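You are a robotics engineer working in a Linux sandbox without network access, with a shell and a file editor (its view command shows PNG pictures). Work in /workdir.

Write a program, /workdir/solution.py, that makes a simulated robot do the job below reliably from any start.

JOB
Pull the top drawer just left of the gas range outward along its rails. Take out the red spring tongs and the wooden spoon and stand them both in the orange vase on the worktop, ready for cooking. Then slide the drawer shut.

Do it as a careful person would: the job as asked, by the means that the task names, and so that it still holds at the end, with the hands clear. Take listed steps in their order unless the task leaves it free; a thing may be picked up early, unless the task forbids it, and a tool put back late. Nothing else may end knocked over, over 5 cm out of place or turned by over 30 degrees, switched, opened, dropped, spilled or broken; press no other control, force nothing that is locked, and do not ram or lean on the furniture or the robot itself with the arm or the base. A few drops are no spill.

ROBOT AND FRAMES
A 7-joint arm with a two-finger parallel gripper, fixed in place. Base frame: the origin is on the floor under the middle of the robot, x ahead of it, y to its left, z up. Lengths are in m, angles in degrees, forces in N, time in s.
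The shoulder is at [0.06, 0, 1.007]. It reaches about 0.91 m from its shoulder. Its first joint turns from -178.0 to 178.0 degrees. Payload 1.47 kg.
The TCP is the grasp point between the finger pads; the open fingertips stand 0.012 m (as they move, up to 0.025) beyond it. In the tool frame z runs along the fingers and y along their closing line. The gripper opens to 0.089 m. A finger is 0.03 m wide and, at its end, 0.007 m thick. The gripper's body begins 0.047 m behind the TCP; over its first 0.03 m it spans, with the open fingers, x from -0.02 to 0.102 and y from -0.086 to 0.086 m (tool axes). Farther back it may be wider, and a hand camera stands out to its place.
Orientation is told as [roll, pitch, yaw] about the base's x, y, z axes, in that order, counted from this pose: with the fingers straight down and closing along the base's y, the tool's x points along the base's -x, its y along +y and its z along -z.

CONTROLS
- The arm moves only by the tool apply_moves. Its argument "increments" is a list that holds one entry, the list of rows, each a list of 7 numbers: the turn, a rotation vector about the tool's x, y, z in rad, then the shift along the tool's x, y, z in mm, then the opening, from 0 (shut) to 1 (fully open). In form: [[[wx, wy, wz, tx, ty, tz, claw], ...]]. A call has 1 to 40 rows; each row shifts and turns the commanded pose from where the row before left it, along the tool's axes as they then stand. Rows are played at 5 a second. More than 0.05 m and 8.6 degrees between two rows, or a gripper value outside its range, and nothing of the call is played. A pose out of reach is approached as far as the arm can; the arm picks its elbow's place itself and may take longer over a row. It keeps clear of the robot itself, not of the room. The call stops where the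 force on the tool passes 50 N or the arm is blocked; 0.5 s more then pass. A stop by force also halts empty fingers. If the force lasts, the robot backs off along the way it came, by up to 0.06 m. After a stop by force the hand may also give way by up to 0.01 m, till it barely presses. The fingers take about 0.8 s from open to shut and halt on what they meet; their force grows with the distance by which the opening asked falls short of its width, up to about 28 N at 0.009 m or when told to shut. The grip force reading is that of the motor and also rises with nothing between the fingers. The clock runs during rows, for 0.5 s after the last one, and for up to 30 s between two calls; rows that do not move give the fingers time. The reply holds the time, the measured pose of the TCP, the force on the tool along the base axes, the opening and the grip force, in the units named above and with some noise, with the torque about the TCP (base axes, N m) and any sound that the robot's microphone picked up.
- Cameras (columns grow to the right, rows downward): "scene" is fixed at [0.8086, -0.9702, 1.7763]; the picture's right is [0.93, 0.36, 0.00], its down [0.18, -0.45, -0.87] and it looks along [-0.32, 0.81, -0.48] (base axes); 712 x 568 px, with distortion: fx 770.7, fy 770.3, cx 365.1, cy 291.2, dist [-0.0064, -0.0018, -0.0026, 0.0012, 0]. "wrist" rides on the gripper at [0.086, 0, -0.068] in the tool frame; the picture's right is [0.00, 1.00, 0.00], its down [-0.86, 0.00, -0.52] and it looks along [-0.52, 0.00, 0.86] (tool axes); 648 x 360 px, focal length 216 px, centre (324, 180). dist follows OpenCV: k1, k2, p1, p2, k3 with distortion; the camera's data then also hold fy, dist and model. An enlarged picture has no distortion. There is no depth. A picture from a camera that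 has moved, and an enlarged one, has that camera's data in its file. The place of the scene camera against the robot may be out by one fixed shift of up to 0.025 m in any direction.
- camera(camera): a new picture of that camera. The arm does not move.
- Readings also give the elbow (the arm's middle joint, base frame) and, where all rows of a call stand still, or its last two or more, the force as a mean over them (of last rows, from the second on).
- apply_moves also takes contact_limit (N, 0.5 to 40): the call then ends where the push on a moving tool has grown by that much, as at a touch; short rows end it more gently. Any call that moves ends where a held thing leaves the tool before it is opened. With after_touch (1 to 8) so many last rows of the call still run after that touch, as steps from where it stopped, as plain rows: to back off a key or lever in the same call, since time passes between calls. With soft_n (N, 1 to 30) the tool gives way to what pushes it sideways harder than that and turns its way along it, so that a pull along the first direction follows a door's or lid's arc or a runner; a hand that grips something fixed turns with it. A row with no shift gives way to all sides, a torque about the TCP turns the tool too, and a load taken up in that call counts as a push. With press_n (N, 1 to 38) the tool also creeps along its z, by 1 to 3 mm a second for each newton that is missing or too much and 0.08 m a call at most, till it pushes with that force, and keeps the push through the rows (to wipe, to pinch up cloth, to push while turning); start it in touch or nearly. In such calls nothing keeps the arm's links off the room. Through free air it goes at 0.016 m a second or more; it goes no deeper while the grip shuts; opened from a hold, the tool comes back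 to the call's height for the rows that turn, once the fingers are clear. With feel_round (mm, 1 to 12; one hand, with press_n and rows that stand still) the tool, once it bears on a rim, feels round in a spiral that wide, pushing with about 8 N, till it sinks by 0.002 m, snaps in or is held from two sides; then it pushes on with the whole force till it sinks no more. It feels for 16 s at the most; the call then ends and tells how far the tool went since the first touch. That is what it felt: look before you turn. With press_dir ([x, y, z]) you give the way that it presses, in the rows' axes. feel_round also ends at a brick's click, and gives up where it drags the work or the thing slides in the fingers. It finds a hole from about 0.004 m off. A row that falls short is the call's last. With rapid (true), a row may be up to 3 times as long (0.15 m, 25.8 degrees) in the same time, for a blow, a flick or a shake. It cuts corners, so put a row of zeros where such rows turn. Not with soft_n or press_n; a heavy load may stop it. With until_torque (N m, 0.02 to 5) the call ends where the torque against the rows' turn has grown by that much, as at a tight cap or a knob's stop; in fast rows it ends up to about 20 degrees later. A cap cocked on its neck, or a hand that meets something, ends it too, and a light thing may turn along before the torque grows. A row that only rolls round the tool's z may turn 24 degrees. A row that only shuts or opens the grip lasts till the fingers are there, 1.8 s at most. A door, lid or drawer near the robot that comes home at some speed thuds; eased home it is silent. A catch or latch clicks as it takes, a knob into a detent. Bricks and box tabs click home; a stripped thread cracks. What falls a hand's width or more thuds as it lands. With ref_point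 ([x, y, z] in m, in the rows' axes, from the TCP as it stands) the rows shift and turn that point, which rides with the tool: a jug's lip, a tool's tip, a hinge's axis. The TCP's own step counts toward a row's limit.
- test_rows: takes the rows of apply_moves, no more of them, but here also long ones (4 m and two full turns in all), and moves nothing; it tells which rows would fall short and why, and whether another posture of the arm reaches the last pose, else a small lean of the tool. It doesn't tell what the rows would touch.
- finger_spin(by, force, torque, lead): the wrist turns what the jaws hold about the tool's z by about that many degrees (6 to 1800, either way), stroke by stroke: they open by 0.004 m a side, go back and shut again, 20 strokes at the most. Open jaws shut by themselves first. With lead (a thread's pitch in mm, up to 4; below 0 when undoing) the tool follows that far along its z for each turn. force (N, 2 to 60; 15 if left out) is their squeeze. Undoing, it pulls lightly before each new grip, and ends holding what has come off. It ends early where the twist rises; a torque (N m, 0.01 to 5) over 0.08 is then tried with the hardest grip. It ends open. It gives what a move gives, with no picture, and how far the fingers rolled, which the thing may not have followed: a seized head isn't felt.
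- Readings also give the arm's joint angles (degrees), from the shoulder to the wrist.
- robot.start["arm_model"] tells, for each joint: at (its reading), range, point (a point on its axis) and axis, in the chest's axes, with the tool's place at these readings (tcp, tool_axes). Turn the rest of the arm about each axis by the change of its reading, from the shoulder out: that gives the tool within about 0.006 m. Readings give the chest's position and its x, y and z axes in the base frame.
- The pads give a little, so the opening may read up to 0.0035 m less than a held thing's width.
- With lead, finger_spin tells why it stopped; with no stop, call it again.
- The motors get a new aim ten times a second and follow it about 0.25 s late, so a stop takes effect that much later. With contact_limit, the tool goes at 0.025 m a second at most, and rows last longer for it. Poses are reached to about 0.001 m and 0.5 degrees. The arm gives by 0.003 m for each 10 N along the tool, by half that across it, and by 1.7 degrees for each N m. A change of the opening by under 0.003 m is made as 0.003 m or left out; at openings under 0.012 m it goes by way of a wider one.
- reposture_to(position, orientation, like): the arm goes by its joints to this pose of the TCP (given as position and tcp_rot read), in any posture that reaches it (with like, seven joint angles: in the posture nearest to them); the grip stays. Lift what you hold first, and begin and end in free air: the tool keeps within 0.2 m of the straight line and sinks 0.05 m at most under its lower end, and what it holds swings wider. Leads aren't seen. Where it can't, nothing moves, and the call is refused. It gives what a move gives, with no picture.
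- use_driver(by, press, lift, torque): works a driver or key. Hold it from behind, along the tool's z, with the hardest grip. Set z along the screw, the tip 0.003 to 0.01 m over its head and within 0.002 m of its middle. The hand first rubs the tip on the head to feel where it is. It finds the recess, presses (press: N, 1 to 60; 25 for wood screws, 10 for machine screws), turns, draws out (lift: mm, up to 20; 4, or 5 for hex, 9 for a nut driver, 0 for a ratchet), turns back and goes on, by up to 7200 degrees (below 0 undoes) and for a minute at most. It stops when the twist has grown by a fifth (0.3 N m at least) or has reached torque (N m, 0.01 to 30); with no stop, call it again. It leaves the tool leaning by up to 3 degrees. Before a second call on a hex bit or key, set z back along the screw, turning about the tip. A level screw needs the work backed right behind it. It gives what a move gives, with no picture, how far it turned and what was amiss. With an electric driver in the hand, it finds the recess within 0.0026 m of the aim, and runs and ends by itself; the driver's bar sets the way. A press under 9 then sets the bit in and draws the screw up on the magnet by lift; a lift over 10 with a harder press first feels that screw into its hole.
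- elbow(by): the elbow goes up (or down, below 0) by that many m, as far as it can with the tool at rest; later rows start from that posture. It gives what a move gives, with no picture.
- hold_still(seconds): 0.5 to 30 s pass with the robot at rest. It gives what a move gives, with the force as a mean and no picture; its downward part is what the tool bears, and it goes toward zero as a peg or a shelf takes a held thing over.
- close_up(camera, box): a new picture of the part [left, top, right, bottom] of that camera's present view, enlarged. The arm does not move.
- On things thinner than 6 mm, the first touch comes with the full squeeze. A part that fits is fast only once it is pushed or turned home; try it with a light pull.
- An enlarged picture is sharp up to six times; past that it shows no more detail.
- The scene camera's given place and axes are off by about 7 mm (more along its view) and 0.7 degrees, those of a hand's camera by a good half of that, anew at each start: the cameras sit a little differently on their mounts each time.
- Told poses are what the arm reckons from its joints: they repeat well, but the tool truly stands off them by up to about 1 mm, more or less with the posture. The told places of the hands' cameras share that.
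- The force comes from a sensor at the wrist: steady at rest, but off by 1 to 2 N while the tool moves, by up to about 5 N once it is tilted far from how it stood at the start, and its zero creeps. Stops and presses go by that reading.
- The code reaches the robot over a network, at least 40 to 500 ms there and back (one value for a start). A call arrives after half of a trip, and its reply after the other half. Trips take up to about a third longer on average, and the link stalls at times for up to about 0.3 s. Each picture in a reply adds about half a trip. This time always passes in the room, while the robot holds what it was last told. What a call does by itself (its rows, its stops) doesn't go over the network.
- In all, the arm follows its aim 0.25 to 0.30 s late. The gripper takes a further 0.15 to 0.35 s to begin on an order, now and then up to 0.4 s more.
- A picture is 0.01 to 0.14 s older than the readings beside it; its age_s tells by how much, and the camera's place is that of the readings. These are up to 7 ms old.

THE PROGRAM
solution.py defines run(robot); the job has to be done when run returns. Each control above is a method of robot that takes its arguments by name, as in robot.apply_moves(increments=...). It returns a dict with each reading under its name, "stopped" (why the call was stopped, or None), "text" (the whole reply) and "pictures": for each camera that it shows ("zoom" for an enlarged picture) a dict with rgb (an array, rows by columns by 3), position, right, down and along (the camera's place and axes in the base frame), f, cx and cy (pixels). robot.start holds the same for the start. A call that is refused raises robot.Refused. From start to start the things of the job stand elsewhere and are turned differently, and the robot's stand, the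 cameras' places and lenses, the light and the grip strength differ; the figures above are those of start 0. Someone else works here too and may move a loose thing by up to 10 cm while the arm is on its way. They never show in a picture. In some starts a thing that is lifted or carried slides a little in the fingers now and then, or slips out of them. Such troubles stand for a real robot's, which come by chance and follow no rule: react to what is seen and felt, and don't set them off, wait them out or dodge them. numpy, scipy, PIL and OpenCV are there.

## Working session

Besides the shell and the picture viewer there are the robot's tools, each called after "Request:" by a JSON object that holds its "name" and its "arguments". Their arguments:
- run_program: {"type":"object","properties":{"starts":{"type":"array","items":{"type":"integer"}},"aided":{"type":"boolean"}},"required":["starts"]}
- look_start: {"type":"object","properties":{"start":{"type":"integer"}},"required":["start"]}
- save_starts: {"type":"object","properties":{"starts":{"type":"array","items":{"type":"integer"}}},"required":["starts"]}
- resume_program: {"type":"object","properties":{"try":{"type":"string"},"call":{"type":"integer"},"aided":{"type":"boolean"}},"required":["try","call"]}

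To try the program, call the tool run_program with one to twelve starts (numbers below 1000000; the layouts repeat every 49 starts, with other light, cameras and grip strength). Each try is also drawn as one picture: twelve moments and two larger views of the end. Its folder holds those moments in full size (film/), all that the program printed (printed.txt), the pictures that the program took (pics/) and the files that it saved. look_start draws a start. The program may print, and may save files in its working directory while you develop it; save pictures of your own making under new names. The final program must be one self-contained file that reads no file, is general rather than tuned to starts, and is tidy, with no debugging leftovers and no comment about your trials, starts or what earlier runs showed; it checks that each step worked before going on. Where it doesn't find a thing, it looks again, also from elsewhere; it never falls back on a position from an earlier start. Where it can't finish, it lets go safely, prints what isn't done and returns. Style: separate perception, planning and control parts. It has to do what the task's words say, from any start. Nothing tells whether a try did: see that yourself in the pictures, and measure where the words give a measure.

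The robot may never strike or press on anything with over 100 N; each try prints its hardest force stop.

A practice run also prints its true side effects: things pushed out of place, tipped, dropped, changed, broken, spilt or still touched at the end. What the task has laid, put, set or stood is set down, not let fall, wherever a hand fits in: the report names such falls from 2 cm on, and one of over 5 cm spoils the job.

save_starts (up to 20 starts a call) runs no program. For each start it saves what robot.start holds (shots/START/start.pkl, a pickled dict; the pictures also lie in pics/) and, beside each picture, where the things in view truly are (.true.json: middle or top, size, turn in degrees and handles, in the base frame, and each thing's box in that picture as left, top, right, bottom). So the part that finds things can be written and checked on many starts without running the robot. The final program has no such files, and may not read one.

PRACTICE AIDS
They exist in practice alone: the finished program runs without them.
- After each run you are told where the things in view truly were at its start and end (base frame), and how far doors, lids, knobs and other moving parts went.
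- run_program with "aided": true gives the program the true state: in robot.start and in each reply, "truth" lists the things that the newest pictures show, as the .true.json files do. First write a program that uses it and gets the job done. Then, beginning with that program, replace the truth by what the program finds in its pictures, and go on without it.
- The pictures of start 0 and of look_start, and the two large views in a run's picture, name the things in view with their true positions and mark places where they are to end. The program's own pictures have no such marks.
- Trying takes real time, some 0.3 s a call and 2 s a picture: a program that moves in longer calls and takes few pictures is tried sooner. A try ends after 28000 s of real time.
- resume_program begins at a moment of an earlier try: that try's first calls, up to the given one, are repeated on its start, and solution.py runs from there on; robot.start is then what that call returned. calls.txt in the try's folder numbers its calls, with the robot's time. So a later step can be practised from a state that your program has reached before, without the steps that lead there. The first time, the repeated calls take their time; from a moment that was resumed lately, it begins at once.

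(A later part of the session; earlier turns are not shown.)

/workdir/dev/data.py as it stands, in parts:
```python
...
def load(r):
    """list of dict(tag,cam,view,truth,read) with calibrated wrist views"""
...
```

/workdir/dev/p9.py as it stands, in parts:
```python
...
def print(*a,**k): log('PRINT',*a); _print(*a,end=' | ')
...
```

```bash
cd /workdir; cat src/47_utensil_plans.py
```

```text
# ======================================================================
# Planning: the utensils
# ======================================================================

FINGERTIP_GAP = 0.001
PLAIN_COST = 7.0
HOVER_STEP = 3
NUDGE = 0.004
OPENING_ROOM = 0.008
NARROW_PULL = 0.24


class Grip(NamedTuple):
    """The tool's pose in a lying utensil's frame, and the utensil's pose in the tool's frame once it is held."""
    tool: Pose
    held: Pose
    opening: float
    width: float
    firm: bool
    cost: float

    def loaded_shape(self, kind):
        return np.vstack([hand_shape(self.width), self.held.place(kind.shape)])


class Move(NamedTuple):
    """Taking a utensil up and putting it down.

    With no place to be laid, it is stood in the vase; with no way to carry it, it is dragged.
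    """
    grip: Grip
    pick: Visit
    carry: list
    put: Visit
    laid: Thing


def holds(kind, place):
    """Where the jaws can close at this place along a utensil: offset, angle, opening, width, firmness and cost.

    The pads lie flat on one arm of the tongs, but meet both arms together only with their edges.
    The spoon pivots easily in a grip on the very end of its handle.
    """
    if kind is SPOON:
        return [(0.0, 0.0, 0.026, 0.012, True, 400 * max(0.025 - place, 0))] if place < 0.21 else []
    spread = tongs_spread(place)
    both = [(0.0, 0.0, 2 * spread + 0.024, 0.018, False, 2.0)]
    opening, cost = min(0.006 + spread, 0.024), 1200 * max(0.016 - spread, 0)
    single = [(side * spread, side * TONGS_SPLAY, opening, 0.005, True, cost) for side in (-1, 1)]
    return both * (spread < 0.016) + single * (spread > 0.014)


def utensil_grips(kind, places, tilts=(0, 10, 20, 30, 42), rolls=(0, 12, 24)):
    """Grips from above: tilted along the utensil, rolled about it, and with the camera on either side.

    A grip on one arm of the tongs that is rolled toward the other arm presses that one down, and is a last resort.
    """
    tilts, rolls = (np.radians(np.union1d(angles, np.negative(angles))) for angles in (tilts, rolls))
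    grips = []
    for place, tilt, side, roll in product(map(float, places), tilts, (-1, 1), rolls):
        upright = tool_axes([-np.sin(tilt), 0, -np.cos(tilt)], [side, 0, 0])
        for offset, angle, opening, width, firm, cost in holds(kind, place):
            square, axes = turn(angle * UP) @ upright, turn(angle * UP) @ turn([roll, 0, 0]) @ upright
            corners = np.array([(x, y * (span / 2 + 0.007), fingertip_reach(span))
                                for x in (-0.015, 0.015) for y in (-1, 1) for span in (opening, width)]) @ axes.T
            depth = max(FINGERTIP_GAP - kind.rest - corners[:, 2].min(), 0.003) / -axes[2, 2]
            bite = (fingertip_reach(width) - depth) * np.cos(tilt) + 0.015 * abs(np.sin(tilt))
            if bite > 0.003:
                contact, lever = np.array([place, offset, 0]), abs(place - kind.balance)
                cost += (0.06 * tilt ** 2 / kind.rest + 4 * abs(roll) + 5 * lever + 30 * max(lever - 0.08, 0)
                         + 300 * max(0.006 - bite, 0) + 5 * (offset * roll > 0))
                grips.append(Grip(Pose(contact - depth * axes[:, 2], axes),
                                  Pose(contact - depth * square[:, 2], square).inverse(), opening, width, firm, cost))
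    return sorted(grips, key=lambda grip: grip.cost)


def stages(*counts):
    """How far each of the stages of a way has come at each step; each takes so many steps, one after the other."""
    steps = np.arange(sum(counts) + 1)[:, None]
    return [np.clip((steps - last) / count + 1, 0, 1) for count, last in zip(counts, np.cumsum(counts))]


def way_gaps(motion, thing, p, R, shape):
    """Clearance at each step of the ways p[way, step] from a grip on a lying utensil."""
    gaps = motion.hand_gaps(p.reshape(-1, 3), R.reshape(-1, 3, 3), shape, ignore=(thing.kind.name, thing.support))
    return gaps.reshape(p.shape[:2])


def tightness(gaps):
    """A cost for each way's clearances; it is infinite unless they grow from that at the grip to that of free air."""
    needs = np.minimum(gaps[0, 0], 0.008) - 0.002 + 0.0015 * np.maximum(np.arange(gaps.shape[1]) - 3, 0)
    clear = (gaps >= np.minimum(needs, 0.007)).all(1) & (gaps[:, -1] >= 0.02)
    return np.where(clear, 80 * np.maximum(0.02 - gaps[:, 4:].min(1), 0), np.inf)


def plain_way(motion, thing, tool, shape, loaded):
    """The way on which the tool rises a little, may then draw forward or aside and raise the near end, and climbs."""
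    kitchen = motion.kitchen
    ends = thing.ends
    far_end = ends[np.argmax(ends @ kitchen.u)]
    inward = -np.sign(kitchen.frame.to_local(tool.p)[1]) * kitchen.v
    choices = np.array(list(product((0.035, 0.016), (0, 0.03, 0.06, 0.09, 0.12, 0.16), (0, 0.025),
                                    np.radians((0, 18, 36) if loaded else (0,)), (0, 0.45, 1.0))))
    plainness = choices @ [-10, 3, 8, 1.0, 0.3] + 0.35
    rising, drawing, climbing = stages(2, 4, 6)
    top = WORKTOP_Z + (0.06 if loaded else 0.0)
    best, least = None, np.inf
    for batch in np.array_split(np.argsort(plainness), len(choices) // 12):
        if least < plainness[batch[0]]:
            break
        rise, forward, aside, pitch, slant = choices[batch].T[..., None, None]
        turns = turn((drawing * pitch * kitchen.v).reshape(-1, 3)).reshape(len(batch), -1, 3, 3)
        climb = np.maximum(top - thing.level - rise, 0.06) * (1 if loaded else 0.7)
        p = (far_end + turns @ (tool.p - far_end) + rising * rise * UP
             + drawing * (aside * inward - forward * kitchen.u) + climbing * climb * (UP - slant * kitchen.u))
        R = turns @ tool.R
        costs = plainness[batch] + tightness(way_gaps(motion, thing, p, R, shape))
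        k = int(np.argmin(costs))
        if costs[k] < least:
            best, least = [Pose(*pose) for pose in zip(p[k], R[k])], costs[k]
    return best and (best, least)


def crosswise_way(motion, thing, tool, shape, loaded):
    """The way on which the tool turns crosswise in the drawer's opening before it climbs, bent to keep clear."""
    kitchen = motion.kitchen
    rising, turning, climbing = stages(2, 18, 8)
    beyond = thing.pose.R[:, 0] * (thing.kind.length / 2 - thing.pose.to_local(tool.p)[0])
    inward = -np.sign(kitchen.frame.to_local(tool.p)[1]) * kitchen.v
    turns = turn(turning * np.arctan2(np.cross(beyond, inward)[2], beyond @ inward) * UP)
    goal = (kitchen.at((FRONT_U[1] - kitchen.pull + WORKTOP_EDGE_U) / 2, 0, tool.p[2])
            - (1.0 if loaded else 0.3) * np.linalg.norm(beyond) * inward)
    places = tool.p + turning * (goal - tool.p) + (0.016 * rising + 0.03 * turning ** 3 + 0.18 * climbing) * UP
    knots = [0, 2, 6, 10, 14, 18, 22, 28]
    shares = np.array([np.interp(np.arange(len(places)), knots, knot) for knot in np.eye(len(knots))[1:]]).T

    def bent(bends):
        shifts, tilts = np.split(shares @ bends, 2, -1)
        return places + shifts, turn(8 * tilts.reshape(-1, 3)).reshape(len(bends), -1, 3, 3) @ turns @ tool.R

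    def cost(bends):
        crowded = np.maximum(0.013 - way_gaps(motion, thing, *bent(bends), shape), 0)
        return (crowded ** 2).sum(1) + 0.005 * (np.diff(bends, axis=1, prepend=0) ** 2).sum((1, 2))

    p, R = bent(descend(cost, np.zeros((len(knots) - 1, 6)), 0.004, motion.random)[None])
    total = 2 + tightness(way_gaps(motion, thing, p, R, shape))[0]
    return ([Pose(*pose) for pose in zip(p[0], R[0])], total) if total < np.inf else None


def way_up(motion, thing, tool, shape, loaded):
    """A clear way from a grip on a lying utensil into free air, with its cost, or None."""
    way = plain_way(motion, thing, tool, shape, loaded)
    narrow = thing.support == "floor" and motion.kitchen.pull < NARROW_PULL
    return crosswise_way(motion, thing, tool, shape, loaded) if narrow and not way else way


def grip_gap(motion, thing, grip):
    """Clearance of the open hand at a grip, or a negative number if it cannot get there."""
    kitchen, tool = motion.kitchen, thing.pose.carry(grip.tool)
    if not motion.arm.may_reach(tool):
        return -1.0
    shape = hand_shape(grip.opening)
    points = tool.to_base(shape[:, :3])
    lowest = (points[:, 2] - shape[:, 3]).min() - thing.level
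    own = (sphere_gaps(points, thing.spheres[:, :3], thing.spheres[:, 3]) - shape[:, 3]).min()
    if lowest < -0.002 or own < 0.001 or (points[shape[:, 2] < -0.03, 2] < thing.level + 0.03).any():
        return -1.0
    return (kitchen.gaps(points[None], ignore=(thing.kind.name, thing.support)) - shape[:, 3]).min()


def ground_visits(motion, thing, grip, taking):
    """Ways to take a lying utensil up, or to lay it down, with this grip."""
    gap = grip_gap(motion, thing, grip)
    if gap < 0.003:
        return []
    tool, empty, loaded = thing.pose.carry(grip.tool), hand_shape(grip.opening), grip.loaded_shape(thing.kind)
    empty_way = way_up(motion, thing, tool, empty, False)
    loaded_way = empty_way and way_up(motion, thing, tool, loaded, True)
    if not loaded_way:
        return []
    cost = 120 * max(0.012 - gap, 0) + empty_way[1] + loaded_way[1]
    if taking:
        return motion.visits([empty_way[0][::-1]], [loaded_way[0]], empty, loaded, [cost], 24)
    return motion.visits([loaded_way[0][::-1]], [empty_way[0]], loaded, empty, [cost], 24)


def standing_ways(facing, slant, rooms):
    """For each room, a utensil's positions and axes from beside the vase's mouth, thin end first, to its floor.

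    A room is three points: where the thin end enters the neck, where the utensil passes the neck in the end,
    and where it stands. The utensil enters along the slant.
    """
    entry, neck, foot = np.moveaxis(rooms, 1, 0)[:, :, None]
    hover = (VASE_TOP_Z + 0.025 - VASE_NECK_Z) / slant[2]
    nearing = [(back, hover, 0) for back in np.linspace(0.09, 0, HOVER_STEP + 1)]
    entering = [(0, 0.025, 0), (0, -0.01, 0)] + [(0, 0, share) for share in (0.3, 0.55, 0.8, 1)]
    backs, heights, shares = np.array(nearing + entering).T[..., None]
    through = entry + shares ** 2 * (neck - entry)
    axis = unit(slant + np.minimum(1.6 * shares, 1) * (unit(through - foot) - slant))
    back = unit(axis * (axis @ facing)[..., None] - facing)
    reach = heights - shares * np.linalg.norm(through - foot, axis=-1, keepdims=True)
    return through + reach * axis - backs * facing, np.stack([axis, np.cross(back, axis), back], -1)


def crowding(kitchen, p, R):
    """A cost for how close the spoon and the fingers on it come to the tongs and to snags along ways p[way, step]."""
    tongs = kitchen.standing.get(TONGS.name)
    others = np.vstack([kitchen.snags] + ([tongs.pose.place(tongs_shape(1.5))] if tongs else []))
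    if len(others) == 0:
        return 0.0
    last = p.shape[1] - 1
    p, R = (np.concatenate([part, (part[:, 1:] + part[:, :-1]) / 2], 1).astype(np.float32) for part in (p, R))
    local = (others[:, :3].astype(np.float32) - p[..., None, :]) @ R
    along, out, radii = local[..., 0], np.hypot(local[..., 1], local[..., 2]), others[:, 3] + 0.006
    foot, shaft = ((np.hypot(along - np.clip(along, 0.006, end), out) - radii).min((1, 2)) for end in (0.02, 0.22))
    hand, tool = hand_shape(0.012), Pose(np.array([0.195, 0, 0.019]), FINGERS_DOWN)
    upper = np.vstack([SPOON.shape[SPOON.shape[:, 0] > 0.22], tool.place(hand[hand[:, 2] > -0.03])])
    top = (sphere_gaps(local[:, :, ::3], upper[:, :3], upper[:, 3]) - others[::3, 3]).min((1, 2))
    sweep = tool.place(OPENING_SWEEP)
    opening = (sphere_gaps(local[:, last], sweep[:, :3], sweep[:, 3]) - others[:, 3]).min(1)
    feet = np.linalg.norm((p[:, last] - tongs.pose.p)[:, :2], axis=1) if tongs else FAR
    return (250 * np.maximum(0.009 - foot, 0) + 300 * np.maximum(0.008 - shaft, 0) + 120 * np.maximum(0.008 - top, 0)
            + 120 * np.maximum(OPENING_ROOM - opening, 0) + 60 * np.maximum(0.04 - feet, 0))


def rooms_in_vase(kitchen, kind, facing, slant):
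    """The best rooms, each with its cost, for a utensil to lean toward the hand, away from it or to either side."""
    neck, floor = (np.array([*kitchen.vase[:2], z]) for z in (VASE_NECK_Z, VASE_FLOOR_Z))
    if kind is TONGS:
        return [(np.array([neck, neck + 0.003 * facing, floor - 0.015 * facing]), 0.0)]

    def ring(radius, count):
        return [radius * turn(angle * UP) @ facing for angle in np.arange(count) * 2 * np.pi / count]

    offsets = np.array([(share * aside, aside, foot) for share, aside, foot
                        in product((0, 0.7), [0 * UP, *ring(0.008, 8), *ring(0.016, 12)], ring(0.026, 12))])
    rooms = offsets + [neck, neck, floor]
    p, R = standing_ways(facing, slant, rooms)
    costs = 25 * np.linalg.norm(offsets[:, 0], axis=1) + crowding(kitchen, p[:, 2:], R[:, 2:])
    lean = (offsets[:, 1] - offsets[:, 2]) @ np.column_stack([facing, np.cross(UP, facing)])
    quarters = np.round(np.arctan2(lean[:, 1], lean[:, 0]) / (np.pi / 2)) % 4
    best = [np.argmin(np.where(quarters == quarter, costs, np.inf)) for quarter in range(4)]
    return [(rooms[k], costs[k]) for k in best]


def vase_rooms(motion, kind):
    """Ways into the vase: the direction in which the hand faces it, the utensil's poses and the cost."""
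    outward = unit((motion.kitchen.vase - motion.arm.shoulder) * [1, 1, 0])
    ways = []
    for swing, lean in product(np.radians(np.arange(-100, 101, 20)), (0.0, 0.25, 0.5)):
        facing, slant = turn(swing * UP) @ outward, unit(UP - lean * unit(outward + motion.kitchen.u))
        for room, cost in rooms_in_vase(motion.kitchen, kind, facing, slant):
            p, R = standing_ways(facing, slant, room[None])
            ways.append((facing, [Pose(*pose) for pose in zip(p[0], R[0])], cost + 0.3 * swing ** 2 + 1.5 * lean))
    least = min(cost for _, _, cost in ways)
    return [(facing, poses, cost - least) for facing, poses, cost in ways]


def vase_visits(motion, kind, grip, rooms):
    """Ways to stand a held utensil in the vase, beside what stands there already and in the scene camera's sight."""
    kitchen = motion.kitchen
    hand, loaded = hand_shape(grip.width), grip.loaded_shape(kind)
    opened = hand_shape(FULL_OPENING if kind is SPOON else grip.opening)
    tool, standing = grip.held.inverse(), tuple(kitchen.standing)
    options = []
    for facing, poses, cost in rooms:
        way = [pose.carry(tool) for pose in poses]
        clear = way[-1].shifted(0.035 * poses[-1].R[:, 2])
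        away = [way[-1]] + [clear.shifted(rise * UP - back * facing)
                            for back, rise in ((0, 0), (0.03, 0), (0.055, 0), (0.08, 0.02))]
        gap = min(motion.path_gap(way, hand, ignore=standing), motion.path_gap(away, opened, ignore=standing),
                  motion.path_gap(way, loaded, ignore=("vase", "worktop", *standing)) - 0.01,
                  motion.path_gap(way[:HOVER_STEP + 1], loaded, ignore=standing) + 0.002)
        if gap < 0.003:
            continue
        nudge = min(motion.path_gap(way + away[:2], hand), motion.path_gap(way[:HOVER_STEP + 1], loaded))
        if nudge > -NUDGE:
            options.append((cost + 100 * max(0.012 - min(gap, nudge), 0) + 150 * max(0.003 - nudge, 0), way, away))
    costs, ways_in, ways_out = zip(*sorted(options, key=lambda option: option[0])[:30]) if options else ((), (), ())
    visits = motion.visits(ways_in, ways_out, loaded, opened, costs, 6) if options else []
    if not visits:
        return []
    watched = kitchen.vase + np.arange(0.03, 0.3, 0.04)[:, None] * UP
    hidden = motion.hidden_share(np.array([visit.postures[HOVER_STEP] for visit in visits]), hand, watched)
    p, R = stacked([visit.way_in[HOVER_STEP] for visit in visits])
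    end_on = np.maximum(0.5 - np.abs((unit(p - motion.scene_camera) * R[:, :, 1]).sum(1)), 0)
    return sorted((visit._replace(cost=visit.cost + cost) for visit, cost in zip(visits, 1.5 * (hidden + end_on))),
                  key=lambda visit: visit.cost)


def room_to_open(motion, way):
    """The first pose, on the way off the standing spoon, at which the jaws can open fully without meeting the tongs."""
    poses = subdivide(way, 0.004)[:9]
    clear = motion.hand_gaps(*stacked(poses), OPENING_SWEEP, ignore=(SPOON.name, "vase")) > OPENING_ROOM
    return poses[np.argmax(clear)] if clear.any() else poses[-1]


def exposure(motion, way, kind, grip):
    """How far a carried utensil travels where neither the drawer nor the worktop would catch it."""
    kitchen = motion.kitchen
    q = np.concatenate([np.linspace(first, second, 8) for first, second in zip(way, way[1:])])
    p, R = motion.arm.tool_at(q)
    u, v, z = kitchen.frame.to_local(p + R @ grip.held.to_base([kind.balance, 0, 0])).T
    caught = (u > 0.1 - kitchen.pull) & (v > -0.16) & (v < np.where(u > 0.03, 0.3, 0.16)) & (z < 1.35)
    return (np.linalg.norm(np.diff([u, v, z]), axis=0) * ~caught[1:]).sum()


def best_move(motion, now, kind, choices, laid=None):
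    """The cheapest of (grip, picks, puts) between which a clear way exists, or None."""
    pairs = [(grip.cost + pick.cost + put.cost + 0.6 * np.linalg.norm(pick.last - put.first)
              + 0.1 * np.linalg.norm(pick.first - now), grip, pick, put)
             for grip, picks, puts in choices for pick in picks[:12] for put in puts[:40]]
    best = None
    for cost, grip, pick, put in sorted(pairs, key=lambda pair: pair[0])[:10]:
        if best and best[0] < cost:
            break
        carry = motion.route(pick.last, put.first, grip.loaded_shape(kind))
        if carry:
            detour = np.linalg.norm(np.diff(carry, axis=0), axis=1).sum() - np.linalg.norm(pick.last - put.first)
            cost += 0.6 * detour + 4 * exposure(motion, carry, kind, grip)
            if not best or cost < best[0]:
                best = cost, Move(grip, pick, carry, put, laid)
    return best


def lying_gap(kitchen, thing):
    spheres = thing.spheres
    return (kitchen.gaps(spheres[None, :, :3], ignore=(thing.kind.name, thing.support)) - spheres[:, 3]).min()


def places_in_front(kitchen, thing):
    """Places near the drawer's front that are handier than the utensil's, or less close to a wall; the freest first."""
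    straight = kitchen.angle + np.pi * (thing.pose.R[:, 0] @ kitchen.u < 0)
    middle = thing.ends.mean(0)
    cramped = kitchen.frame.to_local(thing.ends)[:, 0].min() < TRAY_U + 0.014 - kitchen.pull
    places = []
    for short, aside in product((0, 0.03, 0.06, 0.09), (0, -0.015, 0.015, -0.03, 0.03, 0.045)):
        v = kitchen.frame.to_local(middle)[1] + aside
        goal = kitchen.at(TRAY_U + 0.02 + short + thing.kind.length / 2 - kitchen.pull, v, middle[2])
        laid = Thing.lying(thing.kind, goal, straight, thing.level)
        gain = (middle - goal) @ kitchen.u + (abs(v - aside) > 0.11) * (abs(v - aside) - abs(v))
        if gain > 0.028 or (cramped and not short):
            places.append((20 * short + 4 * abs(aside) + 12 * max(abs(v) - 0.07, 0)
                           + 40 * max(0.02 - lying_gap(kitchen, laid), 0), laid))
    return sorted(places, key=lambda place: place[0])


def places_on_worktop(motion, thing):
    """Free places on the worktop to lay a utensil, the handiest first."""
    kitchen, kind = motion.kitchen, thing.kind
    along = thing.pose.R[:, 0]
    places = []
    for u, v, angle in product((0.05, 0.09, 0.13, 0.19, 0.25), np.arange(-0.15, 0.26, 0.05), np.arange(12) * np.pi / 6):
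        laid = Thing.lying(kind, kitchen.at(u, v, 0), kitchen.angle + angle, WORKTOP_Z)
        foot, head = kitchen.frame.to_local(laid.ends)[:, 0]
        gap = lying_gap(kitchen, laid)
        if gap > 0.025 and head > 0.045 and foot > (-0.05 if kind is SPOON else 0.03):
            reach = np.linalg.norm(laid.ends.mean(0) - motion.arm.shoulder)
            places.append((8 * max(reach - 0.5, 0) + 0.4 * (1 - along @ laid.pose.R[:, 0]) + 25 * max(0.07 - gap, 0)
                           + 15 * max(0.03 - foot, 0), laid))
    return sorted(places, key=lambda place: place[0])


def slides_freely(kitchen, thing, poses):
    """Whether a lying utensil passes through the poses without coming up against anything."""
    least = min(lying_gap(kitchen, thing), 0.006) - 0.002
    return all(lying_gap(kitchen, Thing(thing.kind, pose)) > least for pose in poses)


def drag_places(motion, thing):
    """Places to which a utensil can be dragged over what it lies on, the handiest first."""
    kitchen = motion.kitchen
    places = places_in_front(kitchen, thing) if thing.support == "floor" else places_on_worktop(motion, thing)
    return (laid for _, laid in places if np.linalg.norm(laid.ends - thing.ends, axis=1).max() > 0.008
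            and slides_freely(kitchen, thing, between(thing.pose, laid.pose, 8)))


def drag_move(motion, now, thing, grip, laid):
    """The cost and the move that drag a utensil over what it lies on, or None."""
    gap = min(grip_gap(motion, thing, grip), grip_gap(motion, laid, grip))
    if gap < 0.003:
        return None
    shape = hand_shape(grip.opening)
    first, last = thing.pose.carry(grip.tool), laid.pose.carry(grip.tool)
    drag = subdivide([first, last], 0.02, 7.0)
    if (motion.path_gap(drag, shape, ignore=(thing.kind.name, thing.support)) < 0.003
            or not slides_freely(motion.kitchen, thing, [pose.carry(grip.tool.inverse()) for pose in drag])):
        return None
    coming, going = way_up(motion, thing, first, shape, False), way_up(motion, laid, last, shape, False)
    if not (coming and going):
        return None
    cost = 120 * max(0.012 - gap, 0) + coming[1] + going[1] + grip.cost
    visits = motion.visits([coming[0][::-1]], [drag + going[0]], shape, shape, [cost], 24)
    if not visits:
        return None
    visit = min(visits, key=lambda visit: visit.cost + 0.1 * np.linalg.norm(visit.first - now))
    return visit.cost, Move(grip, visit._replace(way_out=drag), None, visit._replace(way_out=going[0]), laid)


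class UtensilPlanner:
    """Plans how one utensil gets into the vase: at once, or after it is laid where it can be gripped better."""

    def __init__(self, motion, kind):
        self.motion, self.kind = motion, kind
        self.standing_grips = utensil_grips(kind, (0.19, 0.20) if kind is SPOON else (0.195, 0.205, 0.25))
        self.moving_grips = utensil_grips(kind, np.arange(0.035, 0.26, 0.02))
        self.rooms, self.stands = [], {}

    def widen(self):
        """Adds the grips that lie between the usual ones."""
        more = utensil_grips(self.kind, np.arange(0.015, 0.26, 0.01), (5, 15, 25, 36, 48), (0, 7, 18, 30))
        self.moving_grips = sorted(self.moving_grips + more, key=lambda grip: grip.cost)

    def _stands(self, grip):
        key = tuple(np.round([*grip.held.p, *grip.held.R[:, 0]], 2))
        if key not in self.stands:
            self.stands[key] = vase_visits(self.motion, self.kind, grip, self.rooms)
        return self.stands[key]

    def _picks(self, thing, grips):
        """The grips that can take the utensil as it lies, each with its ways to do so."""
        for grip in grips:
            picks = ground_visits(self.motion, thing, grip, True)
            if picks:
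                yield grip, picks

    def _standing_choices(self, thing, enough, grips):
        choices = ((grip, picks, self._stands(grip)) for grip, picks in self._picks(thing, grips))
        return list(islice((choice for choice in choices if choice[2]), enough))

    def direct(self, now, thing):
        """The cost and the move that stand the utensil in the vase, or None."""
        return best_move(self.motion, now, self.kind, self._standing_choices(thing, 10, self.standing_grips))

    def _standing_cost(self, laid):
        """Roughly what it costs to stand the utensil in the vase once it lies at this place."""
        plain = [grip for grip in self.standing_grips if abs(grip.tool.R[1, 2]) < 0.1 and grip.cost < 3]
        return min((grip.cost + picks[0].cost + stands[0].cost
                    for grip, picks, stands in self._standing_choices(laid, 2, plain)), default=np.inf)

    def drag(self, now, thing):
        """The move that drags the utensil to a handier place, with its cost and that of the rest, or None."""
        places = list(islice(drag_places(self.motion, thing), 24))
        grips = [grip for grip in self.moving_grips if places and grip_gap(self.motion, thing, grip) > 0.003]
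        halfway = []
        for laid in places:
            moves = filter(None, (drag_move(self.motion, now, thing, grip, laid) for grip in grips))
            cost, move = min(islice(moves, 5), key=lambda option: option[0], default=(0, None))
            if move:
                rest = self._standing_cost(laid)
                option = cost + min(rest + 2, PLAIN_COST + 1), move
                if rest < np.inf or thing.support == "floor":
                    return option
                halfway.append(option)
        return halfway[0] if halfway else None

    def relay(self, now, thing):
        """The move that lays the utensil on the worktop, with its cost and that of the rest, or None."""
        takes = list(islice(self._picks(thing, [grip for grip in self.moving_grips if grip.firm]), 6))
        if not takes:
            return None
        moves = []
        for cost, laid in places_on_worktop(self.motion, thing):
            if all(grip_gap(self.motion, laid, grip) < 0.003 for grip, _ in takes):
                continue
            cost += self._standing_cost(laid)
            if cost == np.inf:
                continue
            choices = [(grip, picks, ground_visits(self.motion, laid, grip, False)) for grip, picks in takes]
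            move = best_move(self.motion, now, self.kind, choices, laid)
            if move:
                moves.append((move[0] + cost + 2, move[1]))
                if len(moves) == 3:
                    break
        return min(moves, key=lambda move: move[0], default=None)

    def shun(self, grip):
        """Makes a grip that has failed less likely to be chosen again."""
        for grips in (self.standing_grips, self.moving_grips):
            grips[:] = [other._replace(cost=other.cost + 2) if other.tool is grip.tool else other for other in grips]
            grips.sort(key=lambda other: other.cost)

    def next_move(self, now, thing):
        """The plainest sure move: into the vase, else dragged to a handier place, else laid on the worktop."""
        self.rooms, self.stands = vase_rooms(self.motion, self.kind), {}
        cost, move = self.direct(now, thing) or (np.inf, None)
        if thing.support == "floor" or not move:
            for plan in (self.drag, self.relay):
                if cost > PLAIN_COST:
                    cost, move = min((cost, move), plan(now, thing) or (cost, move), key=lambda option: option[0])
        return move


def stand_held(motion, now, kind, grip):
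    """The move that stands a utensil in the vase which is in the hand already, or None."""
    stands = vase_visits(motion, kind, grip, vase_rooms(motion, kind))
    move = best_move(motion, now, kind, [(grip, [Visit(now[None], [], [], 0)], stands)])
    return move and move[1]


def lay_held(motion, now, thing, grip):
    """The move that lays a utensil on the worktop which is in the hand already, or None."""
    tips = grip.tool.place(hand_shape(grip.opening))
    rise = max(-thing.kind.rest - (tips[:, 2] - tips[:, 3]).min(), 0)
    for _, place in places_on_worktop(motion, thing)[:60]:
        laid = Thing(thing.kind, place.pose.shifted(rise * UP))
        move = best_move(motion, now, thing.kind,
                         [(grip, [Visit(now[None], [], [], 0)], ground_visits(motion, laid, grip, False))], laid)
        if move:
            return move[1]
    return None
```

```bash
cd /workdir; cat src/60_control.py; grep -n "STOP" runs/023_start191/calls.log | sed 's/q \[.*\] //' | cut -c1-200 | head -30
```

```text
# ======================================================================
# Control: the hand and the cameras
# ======================================================================

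class Hand:
    """Moves the robot and keeps its latest readings."""

    def __init__(self, robot):
        self.robot, self.arm = robot, Arm(robot.start)
        self._note(robot.start)
        self.claw = float(np.clip(self.width / FULL_OPENING, 0, 1))

    def _note(self, reply):
        turned = Rotation.from_euler("xyz", reply["tcp_rot"], degrees=True).as_matrix()
        self.pose = Pose(np.array(reply["position"], float), turned @ FINGERS_DOWN)
        self.q = np.radians(reply["joint angles"])
        self.width = round(float(reply["grip_width"]), 4)
        self.torque = np.array(reply["torque"], float)
        self.stopped = reply["stopped"]
        return not self.stopped

    def _play(self, rows, **options):
        try:
            return all(self._note(self.robot.apply_moves(increments=[rows[first:first + 40]], **options))
                       for first in range(0, len(rows), 40))
        except self.robot.Refused as refusal:
            self.stopped = str(refusal)
            return False

    @property
    def holding(self):
        return self.claw == 0 and self.width > 0.002

    def glide(self, poses, step=0.03, **options):
        """Straight moves of the tool through the poses; False if they were stopped or fell short."""
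        path = subdivide([self.pose, *poses], step, 7.0)
        rows = [[*map(float, first.R.T @ turn_between(first.R, second.R)),
                 *map(float, 1000 * first.to_local(second.p)), self.claw]
                for first, second in zip(path, path[1:])]
        if self._play(rows, **options) and np.linalg.norm(self.pose.p - path[-1].p) > 0.012:
            self.stopped = "the arm fell short"
        return not self.stopped

    def shift(self, shift, **options):
        return self.glide([self.pose.shifted(shift)], **options)

    def set_width(self, width):
        self.claw = float(np.clip(width / FULL_OPENING, 0, 1))
        return self._play([[0.0] * 6 + [self.claw]])

    def rest(self, seconds):
        self._note(self.robot.hold_still(seconds=seconds))

    def swing(self, corners):
        """Moves by the joints through the corner postures, in hops that stay near a straight line."""
        return all(self._hop(first, second) for first, second in zip(corners, corners[1:]))

    def _hop(self, first, second, depth=0):
        places = self.arm.tool_at(np.linspace(first, second, 11))[0]
        bulge = np.linalg.norm(places - np.linspace(places[0], places[-1], 11), axis=1).max()
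        sink = min(places[0, 2], places[-1, 2]) - places[:, 2].min()
        if bulge < 0.08 and sink < 0.025 and np.abs(second - first).max() < 1.6:
            goal = self.arm.pose_at(second)
            with warnings.catch_warnings():
                warnings.simplefilter("ignore")
                angles = Rotation.from_matrix(goal.R @ FINGERS_DOWN).as_euler("xyz", degrees=True)
            try:
                return self._note(self.robot.reposture_to(
                    position=goal.p.tolist(), orientation=angles.tolist(), like=np.degrees(second).tolist()))
            except self.robot.Refused as refusal:
                self.stopped = str(refusal)
                if depth >= 3:
                    return False
        middle = (first + second) / 2
        return self._hop(first, middle, depth + 1) and self._hop(middle, second, depth + 1)


class Cameras:
    """Takes pictures, with each camera put where it truly is and the robot's own body marked in them."""

    def __init__(self, robot, hand):
        self.robot, self.hand = robot, hand
        self.wrist_error, self.scene_offset = np.zeros(4), np.zeros(3)
        self.finger_views, self.calibrated = [], False
        self.told_scene = View(robot.start["pictures"]["scene"])

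    def _picture(self, camera):
        return self.robot.camera(camera=camera)["pictures"][camera]

    def _links(self):
        arm = self.hand.arm
        return np.column_stack([arm.shape_at(self.hand.q[None])[0][0], arm.radii])

    def _calibrate(self, view):
        """Measures how the hand camera sits on its mount, if the fingers show clearly enough in the view."""
        if hand_camera_error([view])[1] >= 20:
            self.finger_views.append(view)
            self.wrist_error, clarity = hand_camera_error(self.finger_views)
            self.calibrated = clarity >= 45

    def wrist(self):
        shot = self._picture("wrist"), self.hand.pose, self.hand.width
        if not self.calibrated and self.hand.width > 0.9 * FULL_OPENING:
            self._calibrate(View(*shot))
        view = View(*shot)
        view.correct(self.wrist_error)
        view.cover_hand()
        view.cover_spheres(np.vstack([self._links()[self.hand.arm.link_of < 5], MAST]))
        return view

    def scene(self, vase=None):
        """The scene camera's view; with the vase's place, a close-up of that and the space above it."""
        if vase is None:
            view = View(self._picture("scene"))
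        else:
            middle, depth = self.told_scene.project(vase + 0.18 * UP - self.scene_offset)
            reach = 0.3 * self.told_scene.focal / depth
            box = np.clip([middle - reach, middle + reach], 0, self.told_scene.size).astype(int).ravel().tolist()
            view = View(self.robot.close_up(camera="scene", box=box)["pictures"]["zoom"])
        view.camera = view.camera.shifted(self.scene_offset)
        view.cover_spheres(np.vstack([self._links(), self.hand.pose.place(hand_shape(self.hand.width)), MAST]))
        return view


40:  #38 apply t78  [0.3416, 0.324, 0.7595] F [-0.3, -0.2, 0.6] T [0.03, -0.07, 0.0] w 0.0243  {'contact_limit': 3} STOP stopped in row 6: the force on the tool changed by as much as was asked; the co
68:  #61 apply t136  [0.346, 0.3116, 0.769] F [-0.1, 0.0, 0.1] T [0.0, -0.03, -0.01] w 0.0237  {'contact_limit': 3} STOP stopped in row 6: the force on the tool changed by as much as was asked; the co
93:  #81 apply t194  [0.3559, 0.3141, 0.7605] F [0.4, -0.7, 1.3] T [0.03, 0.0, -0.01] w 0.024  {'contact_limit': 3} STOP stopped in row 12: the force on the tool changed by as much as was asked; the c
121:  #104 apply t256  [0.3748, 0.3263, 0.7591] F [-1.0, 0.3, 0.2] T [0.03, -0.01, 0.01] w 0.0237  {'contact_limit': 3} STOP stopped in row 12: the force on the tool changed by as much as was asked; t
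157:  #135 apply t350  [0.3784, 0.332, 0.7644] F [-1.1, -0.9, -0.6] T [0.03, 0.07, -0.04] w 0.024  {'contact_limit': 3} STOP stopped in row 16: the force on the tool changed by as much as was asked; t
185:  #158 apply t426  [0.3667, 0.3227, 0.765] F [-2.0, -0.5, 1.4] T [0.06, -0.05, 0.0] w 0.024  {'contact_limit': 3} STOP stopped in row 12: the force on the tool changed by as much as was asked; the
213:  #181 apply t502  [0.3877, 0.3221, 0.7618] F [-1.6, -2.5, 1.7] T [0.01, 0.05, -0.02] w 0.024  {'contact_limit': 3} STOP stopped in row 16: the force on the tool changed by as much as was asked; t
241:  #204 apply t581  [0.3876, 0.3162, 0.7664] F [-2.1, -1.3, 0.0] T [0.03, -0.03, -0.02] w 0.0232  {'contact_limit': 3} STOP stopped in row 18: the force on the tool changed by as much as was asked;
269:  #227 apply t660  [0.3953, 0.3075, 0.7644] F [-2.2, -0.2, -0.8] T [0.06, -0.05, 0.01] w 0.0232  {'contact_limit': 3} STOP stopped in row 19: the force on the tool changed by as much as was asked;
295:  #248 apply t736  [0.3783, 0.3093, 0.7806] F [-1.0, -0.9, 1.0] T [-0.04, -0.06, -0.02] w 0.0237  {'contact_limit': 3} STOP stopped in row 16: the force on the tool changed by as much as was asked
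320:  #268 apply t808  [0.3863, 0.3061, 0.7712] F [-1.9, 0.1, -0.3] T [-0.02, -0.04, 0.0] w 0.0237  {'contact_limit': 3} STOP stopped in row 17: the force on the tool changed by as much as was asked; 
340:  #281 apply t842  [0.2648, 0.3269, 0.7703] F [-0.4, 0.2, 0.7] T [-0.03, -0.08, -0.01] w 0.0259  {'contact_limit': 3} STOP stopped in row 6: the force on the tool changed by as much as was asked; 
370:  #306 apply t910  [0.2878, 0.3176, 0.7586] F [-0.2, -0.4, 1.4] T [0.01, -0.06, 0.01] w 0.0264  {'contact_limit': 3} STOP stopped in row 16: the force on the tool changed by as much as was asked; 
378:  #312 apply t935  [0.1898, 0.416, 0.9405] F [-0.2, -0.6, 0.5] T [0.06, 0.0, -0.01] w 0.0125  {'contact_limit': 5} STOP stopped in row 3: the force on the tool changed by as much as was asked; the
395:  #324 apply t959  [0.347, 0.5093, 0.939] F [-0.2, 0.1, 1.0] T [-0.04, -0.02, 0.01] w 0.0264  {'contact_limit': 3} STOP stopped in row 4: the force on the tool changed by as much as was asked; the
416:  #336 apply t988  [0.1871, 0.7268, 1.1155] F [0.6, -0.2, 0.4] T [-0.01, 0.07, 0.1] w 0.0109  {'contact_limit': 3} STOP stopped in row 13: the force on the tool changed by as much as was asked; th
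448:  #360 apply t1049  [0.358, 0.3336, 0.7615] F [-0.6, -1.0, 0.0] T [0.17, -0.1, 0.02] w 0.0237  {'contact_limit': 3} STOP stopped in row 8: the force on the tool changed by as much as was asked; th
476:  #383 apply t1111  [0.3548, 0.3374, 0.7605] F [-0.8, 0.0, 1.3] T [0.02, -0.03, -0.01] w 0.024  {'contact_limit': 3} STOP stopped in row 10: the force on the tool changed by as much as was asked; 
529:  #426 apply t1228  [0.3696, 0.3036, 0.7781] F [-0.8, -0.1, 0.7] T [0.03, -0.01, 0.01] w 0.0232  {'contact_limit': 3} STOP stopped in row 14: the force on the tool changed by as much as was asked;
554:  #446 apply t1288  [0.3683, 0.3292, 0.7634] F [-0.3, -0.6, 1.8] T [-0.03, 0.02, 0.0] w 0.0237  {'contact_limit': 3} STOP stopped in row 12: the force on the tool changed by as much as was asked; 
582:  #469 apply t1350  [0.3539, 0.3382, 0.7607] F [-0.4, -0.6, 1.7] T [-0.04, -0.07, 0.0] w 0.024  {'contact_limit': 3} STOP stopped in row 10: the force on the tool changed by as much as was asked; 
610:  #492 apply t1413  [0.3894, 0.3368, 0.7635] F [-2.2, -0.6, 1.4] T [-0.05, 0.11, -0.07] w 0.024  {'contact_limit': 3} STOP stopped in row 22: the force on the tool changed by as much as was asked;
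643:  #520 apply t1513  [0.3785, 0.3487, 0.7625] F [-1.0, 0.8, 0.2] T [-0.03, 0.01, 0.0] w 0.0237  {'contact_limit': 3} STOP stopped in row 16: the force on the tool changed by as much as was asked; t
669:  #541 apply t1588  [0.3705, 0.3392, 0.7624] F [0.0, -0.4, 0.7] T [0.05, 0.04, 0.02] w 0.0237  {'contact_limit': 3} STOP stopped in row 14: the force on the tool changed by as much as was asked; t
697:  #564 apply t1665  [0.3613, 0.3409, 0.7647] F [-0.1, -0.3, 0.7] T [0.02, 0.04, -0.01] w 0.024  {'contact_limit': 3} STOP stopped in row 12: the force on the tool changed by as much as was asked; 
738:  #596 apply t1755  [0.3205, 0.378, 0.794] F [0.1, -0.7, 3.7] T [-0.07, 0.2, -0.1] w 0.0115  {'contact_limit': 10} STOP stopped in row 7: the force on the tool changed by as much as was asked; the
739:  #597 apply t1756  [0.3206, 0.3789, 0.7935] F [0.4, -0.2, 2.9] T [-0.05, 0.05, -0.02] w 0.0115  {'contact_limit': 16} STOP stopped in row 3: the force on the tool changed by as much as was asked;
```

```bash
cd /workdir; cat > /tmp/a.py <<'E'
import pickle,sys,numpy as np
L=pickle.load(open('/workdir/runs/023_start191/log.pkl','rb'))
print(len(L))
for i in (36,38,61):
    for j in (i-1,i):
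        c,k,r=L[j]
        if c.startswith('apply'):
            print(j,c,{a:b for a,b in k.items() if a!='increments'})
            print(np.round(np.array(k['increments'][0]),3))
            print(r['text'][:700])
E
python3 /tmp/a.py
```

```text
603
36 apply_moves {'contact_limit': 10}
[[ 3.0000e-03  1.0000e-03  4.0000e-03  1.0300e-01 -1.5100e-01 -4.3000e-01
   2.7000e-01]
 [-2.0000e-02 -1.0000e-02 -3.0000e-03 -2.8780e+00  4.3910e+00  2.1531e+01
   2.7000e-01]
 [-2.0000e-02 -1.0000e-02 -3.0000e-03 -2.6620e+00  3.9590e+00  2.1642e+01
   2.7000e-01]
 [-2.0000e-02 -1.0000e-02 -3.0000e-03 -2.4450e+00  3.5260e+00  2.1743e+01
   2.7000e-01]
 [-2.0000e-02 -1.0000e-02 -3.0000e-03 -2.2250e+00  3.0910e+00  2.1832e+01
   2.7000e-01]
 [-2.0000e-02 -1.0000e-02 -3.0000e-03 -2.0040e+00  2.6550e+00  2.1911e+01
   2.7000e-01]
 [-2.0000e-02 -1.0000e-02 -3.0000e-03 -1.7800e+00  2.2180e+00  2.1979e+01
   2.7000e-01]
 [-3.0000e-03  1.3000e-02  2.0000e-03  4.4180e+00  3.8360e+00  2.1526e+01
   2.7000e-01]
 [-3.0000e-03  1.3000e-02  2.0000e-03  4.1400e+00  3.7560e+00  2.1595e+01
   2.7000e-01]
 [-3.0000e-03  3.4000e-02  9.9000e-02  4.8200e-01  3.3840e+00  3.9370e+00
   2.7000e-01]
 [-1.0000e-03  3.4000e-02  9.9000e-02  6.6200e-01  3.2500e+00  3.4460e+00
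   2.7000e-01]
 [-3.0000e-03  1.8000e-02  7.1000e-02  7.5300e-01  2.6410e+00  1.2012e+01
   2.7000e-01]]
t: 74.6
position: [0.3371, 0.3184, 0.7949]
tcp_rot: [-6.6, -0.2, -23.5]
force: [0.1, -0.1, -0.3]
torque: [0.01, 0.02, 0.0]
grip_width: 0.0243
grasp_force: 0.1
joint angles: [36.5, 12.3, 13.2, 132.6, -7.3, 42.0, -101.2]
elbow: [0.1431, 0.0769, 1.2821]
joints allow a turn about the tool's z of: [310.0, -80.0]
chest position: [-0.0001, -0.0, 1.0072]
chest axes: [[1.0, 0.0, 0.0], [0.0, 1.0, 0.0], [0.0, 0.0, 1.0]]
38 apply_moves {'contact_limit': 3}
[[ 1.0000e-03 -1.0000e-03 -2.0000e-03 -1.8890e+00  1.0630e+00  2.7100e-01
   2.7000e-01]
 [-3.0000e-03  1.9000e-02  7.1000e-02  7.1600e-01  2.4990e+00  1.1573e+01
   2.7000e-01]
 [-2.0000e-03  1.9000e-02  7.1000e-02  6.7800e-01  2.3690e+00  1.1164e+01
   2.7000e-01]
 [-2.0000e-03  1.9000e-02  7.1000e-02  6.4100e-01  2.2520e+00  1.0783e+01
   2.7000e-01]
 [-1.6000e-02  1.7000e-02  1.0800e-01 -2.1940e+00  4.8830e+00  1.3680e+00
   2.7000e-01]
 [-1.7000e-02  1.9000e-02  1.0800e-01 -1.6670e+00  5.0370e+00  1.0790e+00
   2.7000e-01]
 [-1.7000e-02  2.0000e-02  1.0800e-01 -1.1230e+00  5.1430e+00  8.3300e-01
   2.7000e-01]
 [-1.8000e-02  2.2000e-02  1.0700e-01 -5.6700e-01  5.1990e+00  6.2900e-01
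   2.7000e-01]
 [ 3.7000e-02  2.0000e-03  9.4000e-02 -5.6200e-01  1.2730e+00  1.1300e+00
   2.7000e-01]
 [ 3.5000e-02 -1.0000e-03  9.5000e-02 -4.2600e-01  1.3380e+00  8.6600e-01
   2.7000e-01]
 [ 3.3000e-02 -5.0000e-03  9.6000e-02 -2.8600e-01  1.3750e+00  6.3500e-01
   2.7000e-01]
 [ 3.0000e-02 -8.0000e-03  9.6000e-02 -1.4500e-01  1.3880e+00  4.3900e-01
   2.7000e-01]
 [ 8.0000e-03  1.3000e-02  6.1000e-02  3.5000e-02  1.7800e-01 -1.4490e+00
   2.7000e-01]
 [ 8.0000e-03  1.3000e-02  6.1000e-02  6.5000e-02  1.6400e-01 -1.4490e+00
   2.7000e-01]
 [ 7.0000e-03  1.2000e-02  6.1000e-02  9.3000e-02  1.3700e-01 -1.4950e+00
   2.7000e-01]
 [ 7.0000e-03  1.2000e-02  6.1000e-02  1.1900e-01  1.2000e-01 -1.4940e+00
   2.7000e-01]
 [ 7.0000e-03  1.2000e-02  6.1000e-02  1.4500e-01  9.3000e-02 -1.5230e+00
   2.7000e-01]
 [ 7.0000e-03  1.2000e-02  6.1000e-02  1.6700e-01  7.2000e-02 -1.5220e+00
   2.7000e-01]
 [ 7.0000e-03  1.1000e-02  6.1000e-02  1.8900e-01  4.6000e-02 -1.5350e+00
   2.7000e-01]
 [ 7.0000e-03  1.1000e-02  6.1000e-02  2.0800e-01  2.3000e-02 -1.5330e+00
   2.7000e-01]
 [-3.1000e-02  7.0000e-03 -2.0000e-02  9.2500e+00  2.5320e+00 -7.7200e-01
   2.7000e-01]
 [-3.1000e-02  7.0000e-03 -2.0000e-02  9.2030e+00  2.7360e+00 -6.2400e-01
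   2.7000e-01]
 [-0.0000e+00  0.0000e+00  0.0000e+00 -0.0000e+00  1.0400e+00  4.8910e+00
   2.7000e-01]]
t: 77.6
position: [0.3416, 0.324, 0.7595]
tcp_rot: [-6.0, 2.0, -40.1]
force: [-0.3, -0.2, 0.6]
torque: [0.03, -0.07, 0.0]
grip_width: 0.0243
grasp_force: 0.1
joint angles: [36.1, 18.3, 12.0, 131.8, -3.4, 36.4, -89.4]
elbow: [0.1671, 0.0921, 1.2691]
joints allow a turn about the tool's z of: [300.0, -120.0]
chest position: [-0.0001, -0.0, 1.0072]
chest axes: [[1.0, 0.0, 0.0], [0.0, 1.0, 0.0], [0.0, 0.0, 1.0]]
stopped in row 6: the force on the tool changed by as much as was asked; the commanded pose now lies on the row's line, as far along as the tool got
61 apply_moves {'contact_limit': 3}
[[ 1.000e-03  1.000e-03  2.000e-03 -3.920e-01 -1.350e-01  3.270e-01
   2.700e-01]
 [ 1.300e-02 -5.000e-03  1.040e-01 -2.611e+00  3.120e-01  8.427e+00
   2.700e-01]
 [ 1.100e-02 -6.000e-03  1.040e-01 -2.518e+00  6.240e-01  8.007e+00
   2.700e-01]
 [ 8.000e-03 -7.000e-03  1.040e-01 -2.396e+00  8.990e-01  7.619e+00
   2.700e-01]
 [ 5.000e-03  2.500e-02  1.040e-01 -2.085e+00  3.851e+00  1.422e+00
   2.700e-01]
 [ 6.000e-03  2.400e-02  1.040e-01 -1.723e+00  4.000e+00  1.020e+00
   2.700e-01]
 [ 6.000e-03  2.400e-02  1.050e-01 -1.334e+00  4.114e+00  6.560e-01
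   2.700e-01]
 [ 6.000e-03  2.300e-02  1.050e-01 -9.220e-01  4.189e+00  3.310e-01
   2.700e-01]
 [ 2.700e-02  3.000e-02  8.000e-02  2.645e+00  3.990e+00  2.387e+00
   2.700e-01]
 [ 2.800e-02  2.800e-02  8.100e-02  2.882e+00  3.792e+00  2.153e+00
   2.700e-01]
 [ 2.900e-02  2.500e-02  8.100e-02  3.119e+00  3.570e+00  1.951e+00
   2.700e-01]
 [ 3.000e-02  2.200e-02  8.200e-02  3.352e+00  3.326e+00  1.781e+00
   2.700e-01]
 [-9.000e-03  2.800e-02  1.000e-01  1.045e+00 -1.212e+00 -1.718e+00
   2.700e-01]
 [-8.000e-03  2.900e-02  1.000e-01  9.660e-01 -1.322e+00 -1.791e+00
   2.700e-01]
 [-8.000e-03  3.000e-02  1.000e-01  8.810e-01 -1.416e+00 -1.835e+00
   2.700e-01]
 [-7.000e-03  3.000e-02  1.000e-01  7.900e-01 -1.493e+00 -1.851e+00
   2.700e-01]
 [-2.000e-02 -6.000e-03 -6.000e-03  6.203e+00  5.542e+00 -1.483e+00
   2.700e-01]
 [-2.000e-02 -6.000e-03 -6.000e-03  6.159e+00  5.610e+00 -1.405e+00
   2.700e-01]
 [ 0.000e+00  0.000e+00 -0.000e+00  0.000e+00  1.040e+00  4.891e+00
   2.700e-01]]
t: 135.7
position: [0.346, 0.3116, 0.769]
tcp_rot: [-9.7, -3.1, -42.8]
force: [-0.1, 0.0, 0.1]
torque: [0.0, -0.03, -0.01]
grip_width: 0.0237
grasp_force: 0.0
joint angles: [53.7, 17.7, -5.1, 129.5, -1.8, 42.7, -86.8]
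elbow: [0.1461, 0.1093, 1.2701]
joints allow a turn about the tool's z of: [290.0, -130.0]
chest position: [-0.0001, -0.0, 1.0072]
chest axes: [[1.0, 0.0, 0.0], [0.0, 1.0, 0.0], [0.0, 0.0, 1.0]]
stopped in row 6: the force on the tool changed by as much as was asked; the commanded pose now lies on the row's line, as far along as the tool got
```

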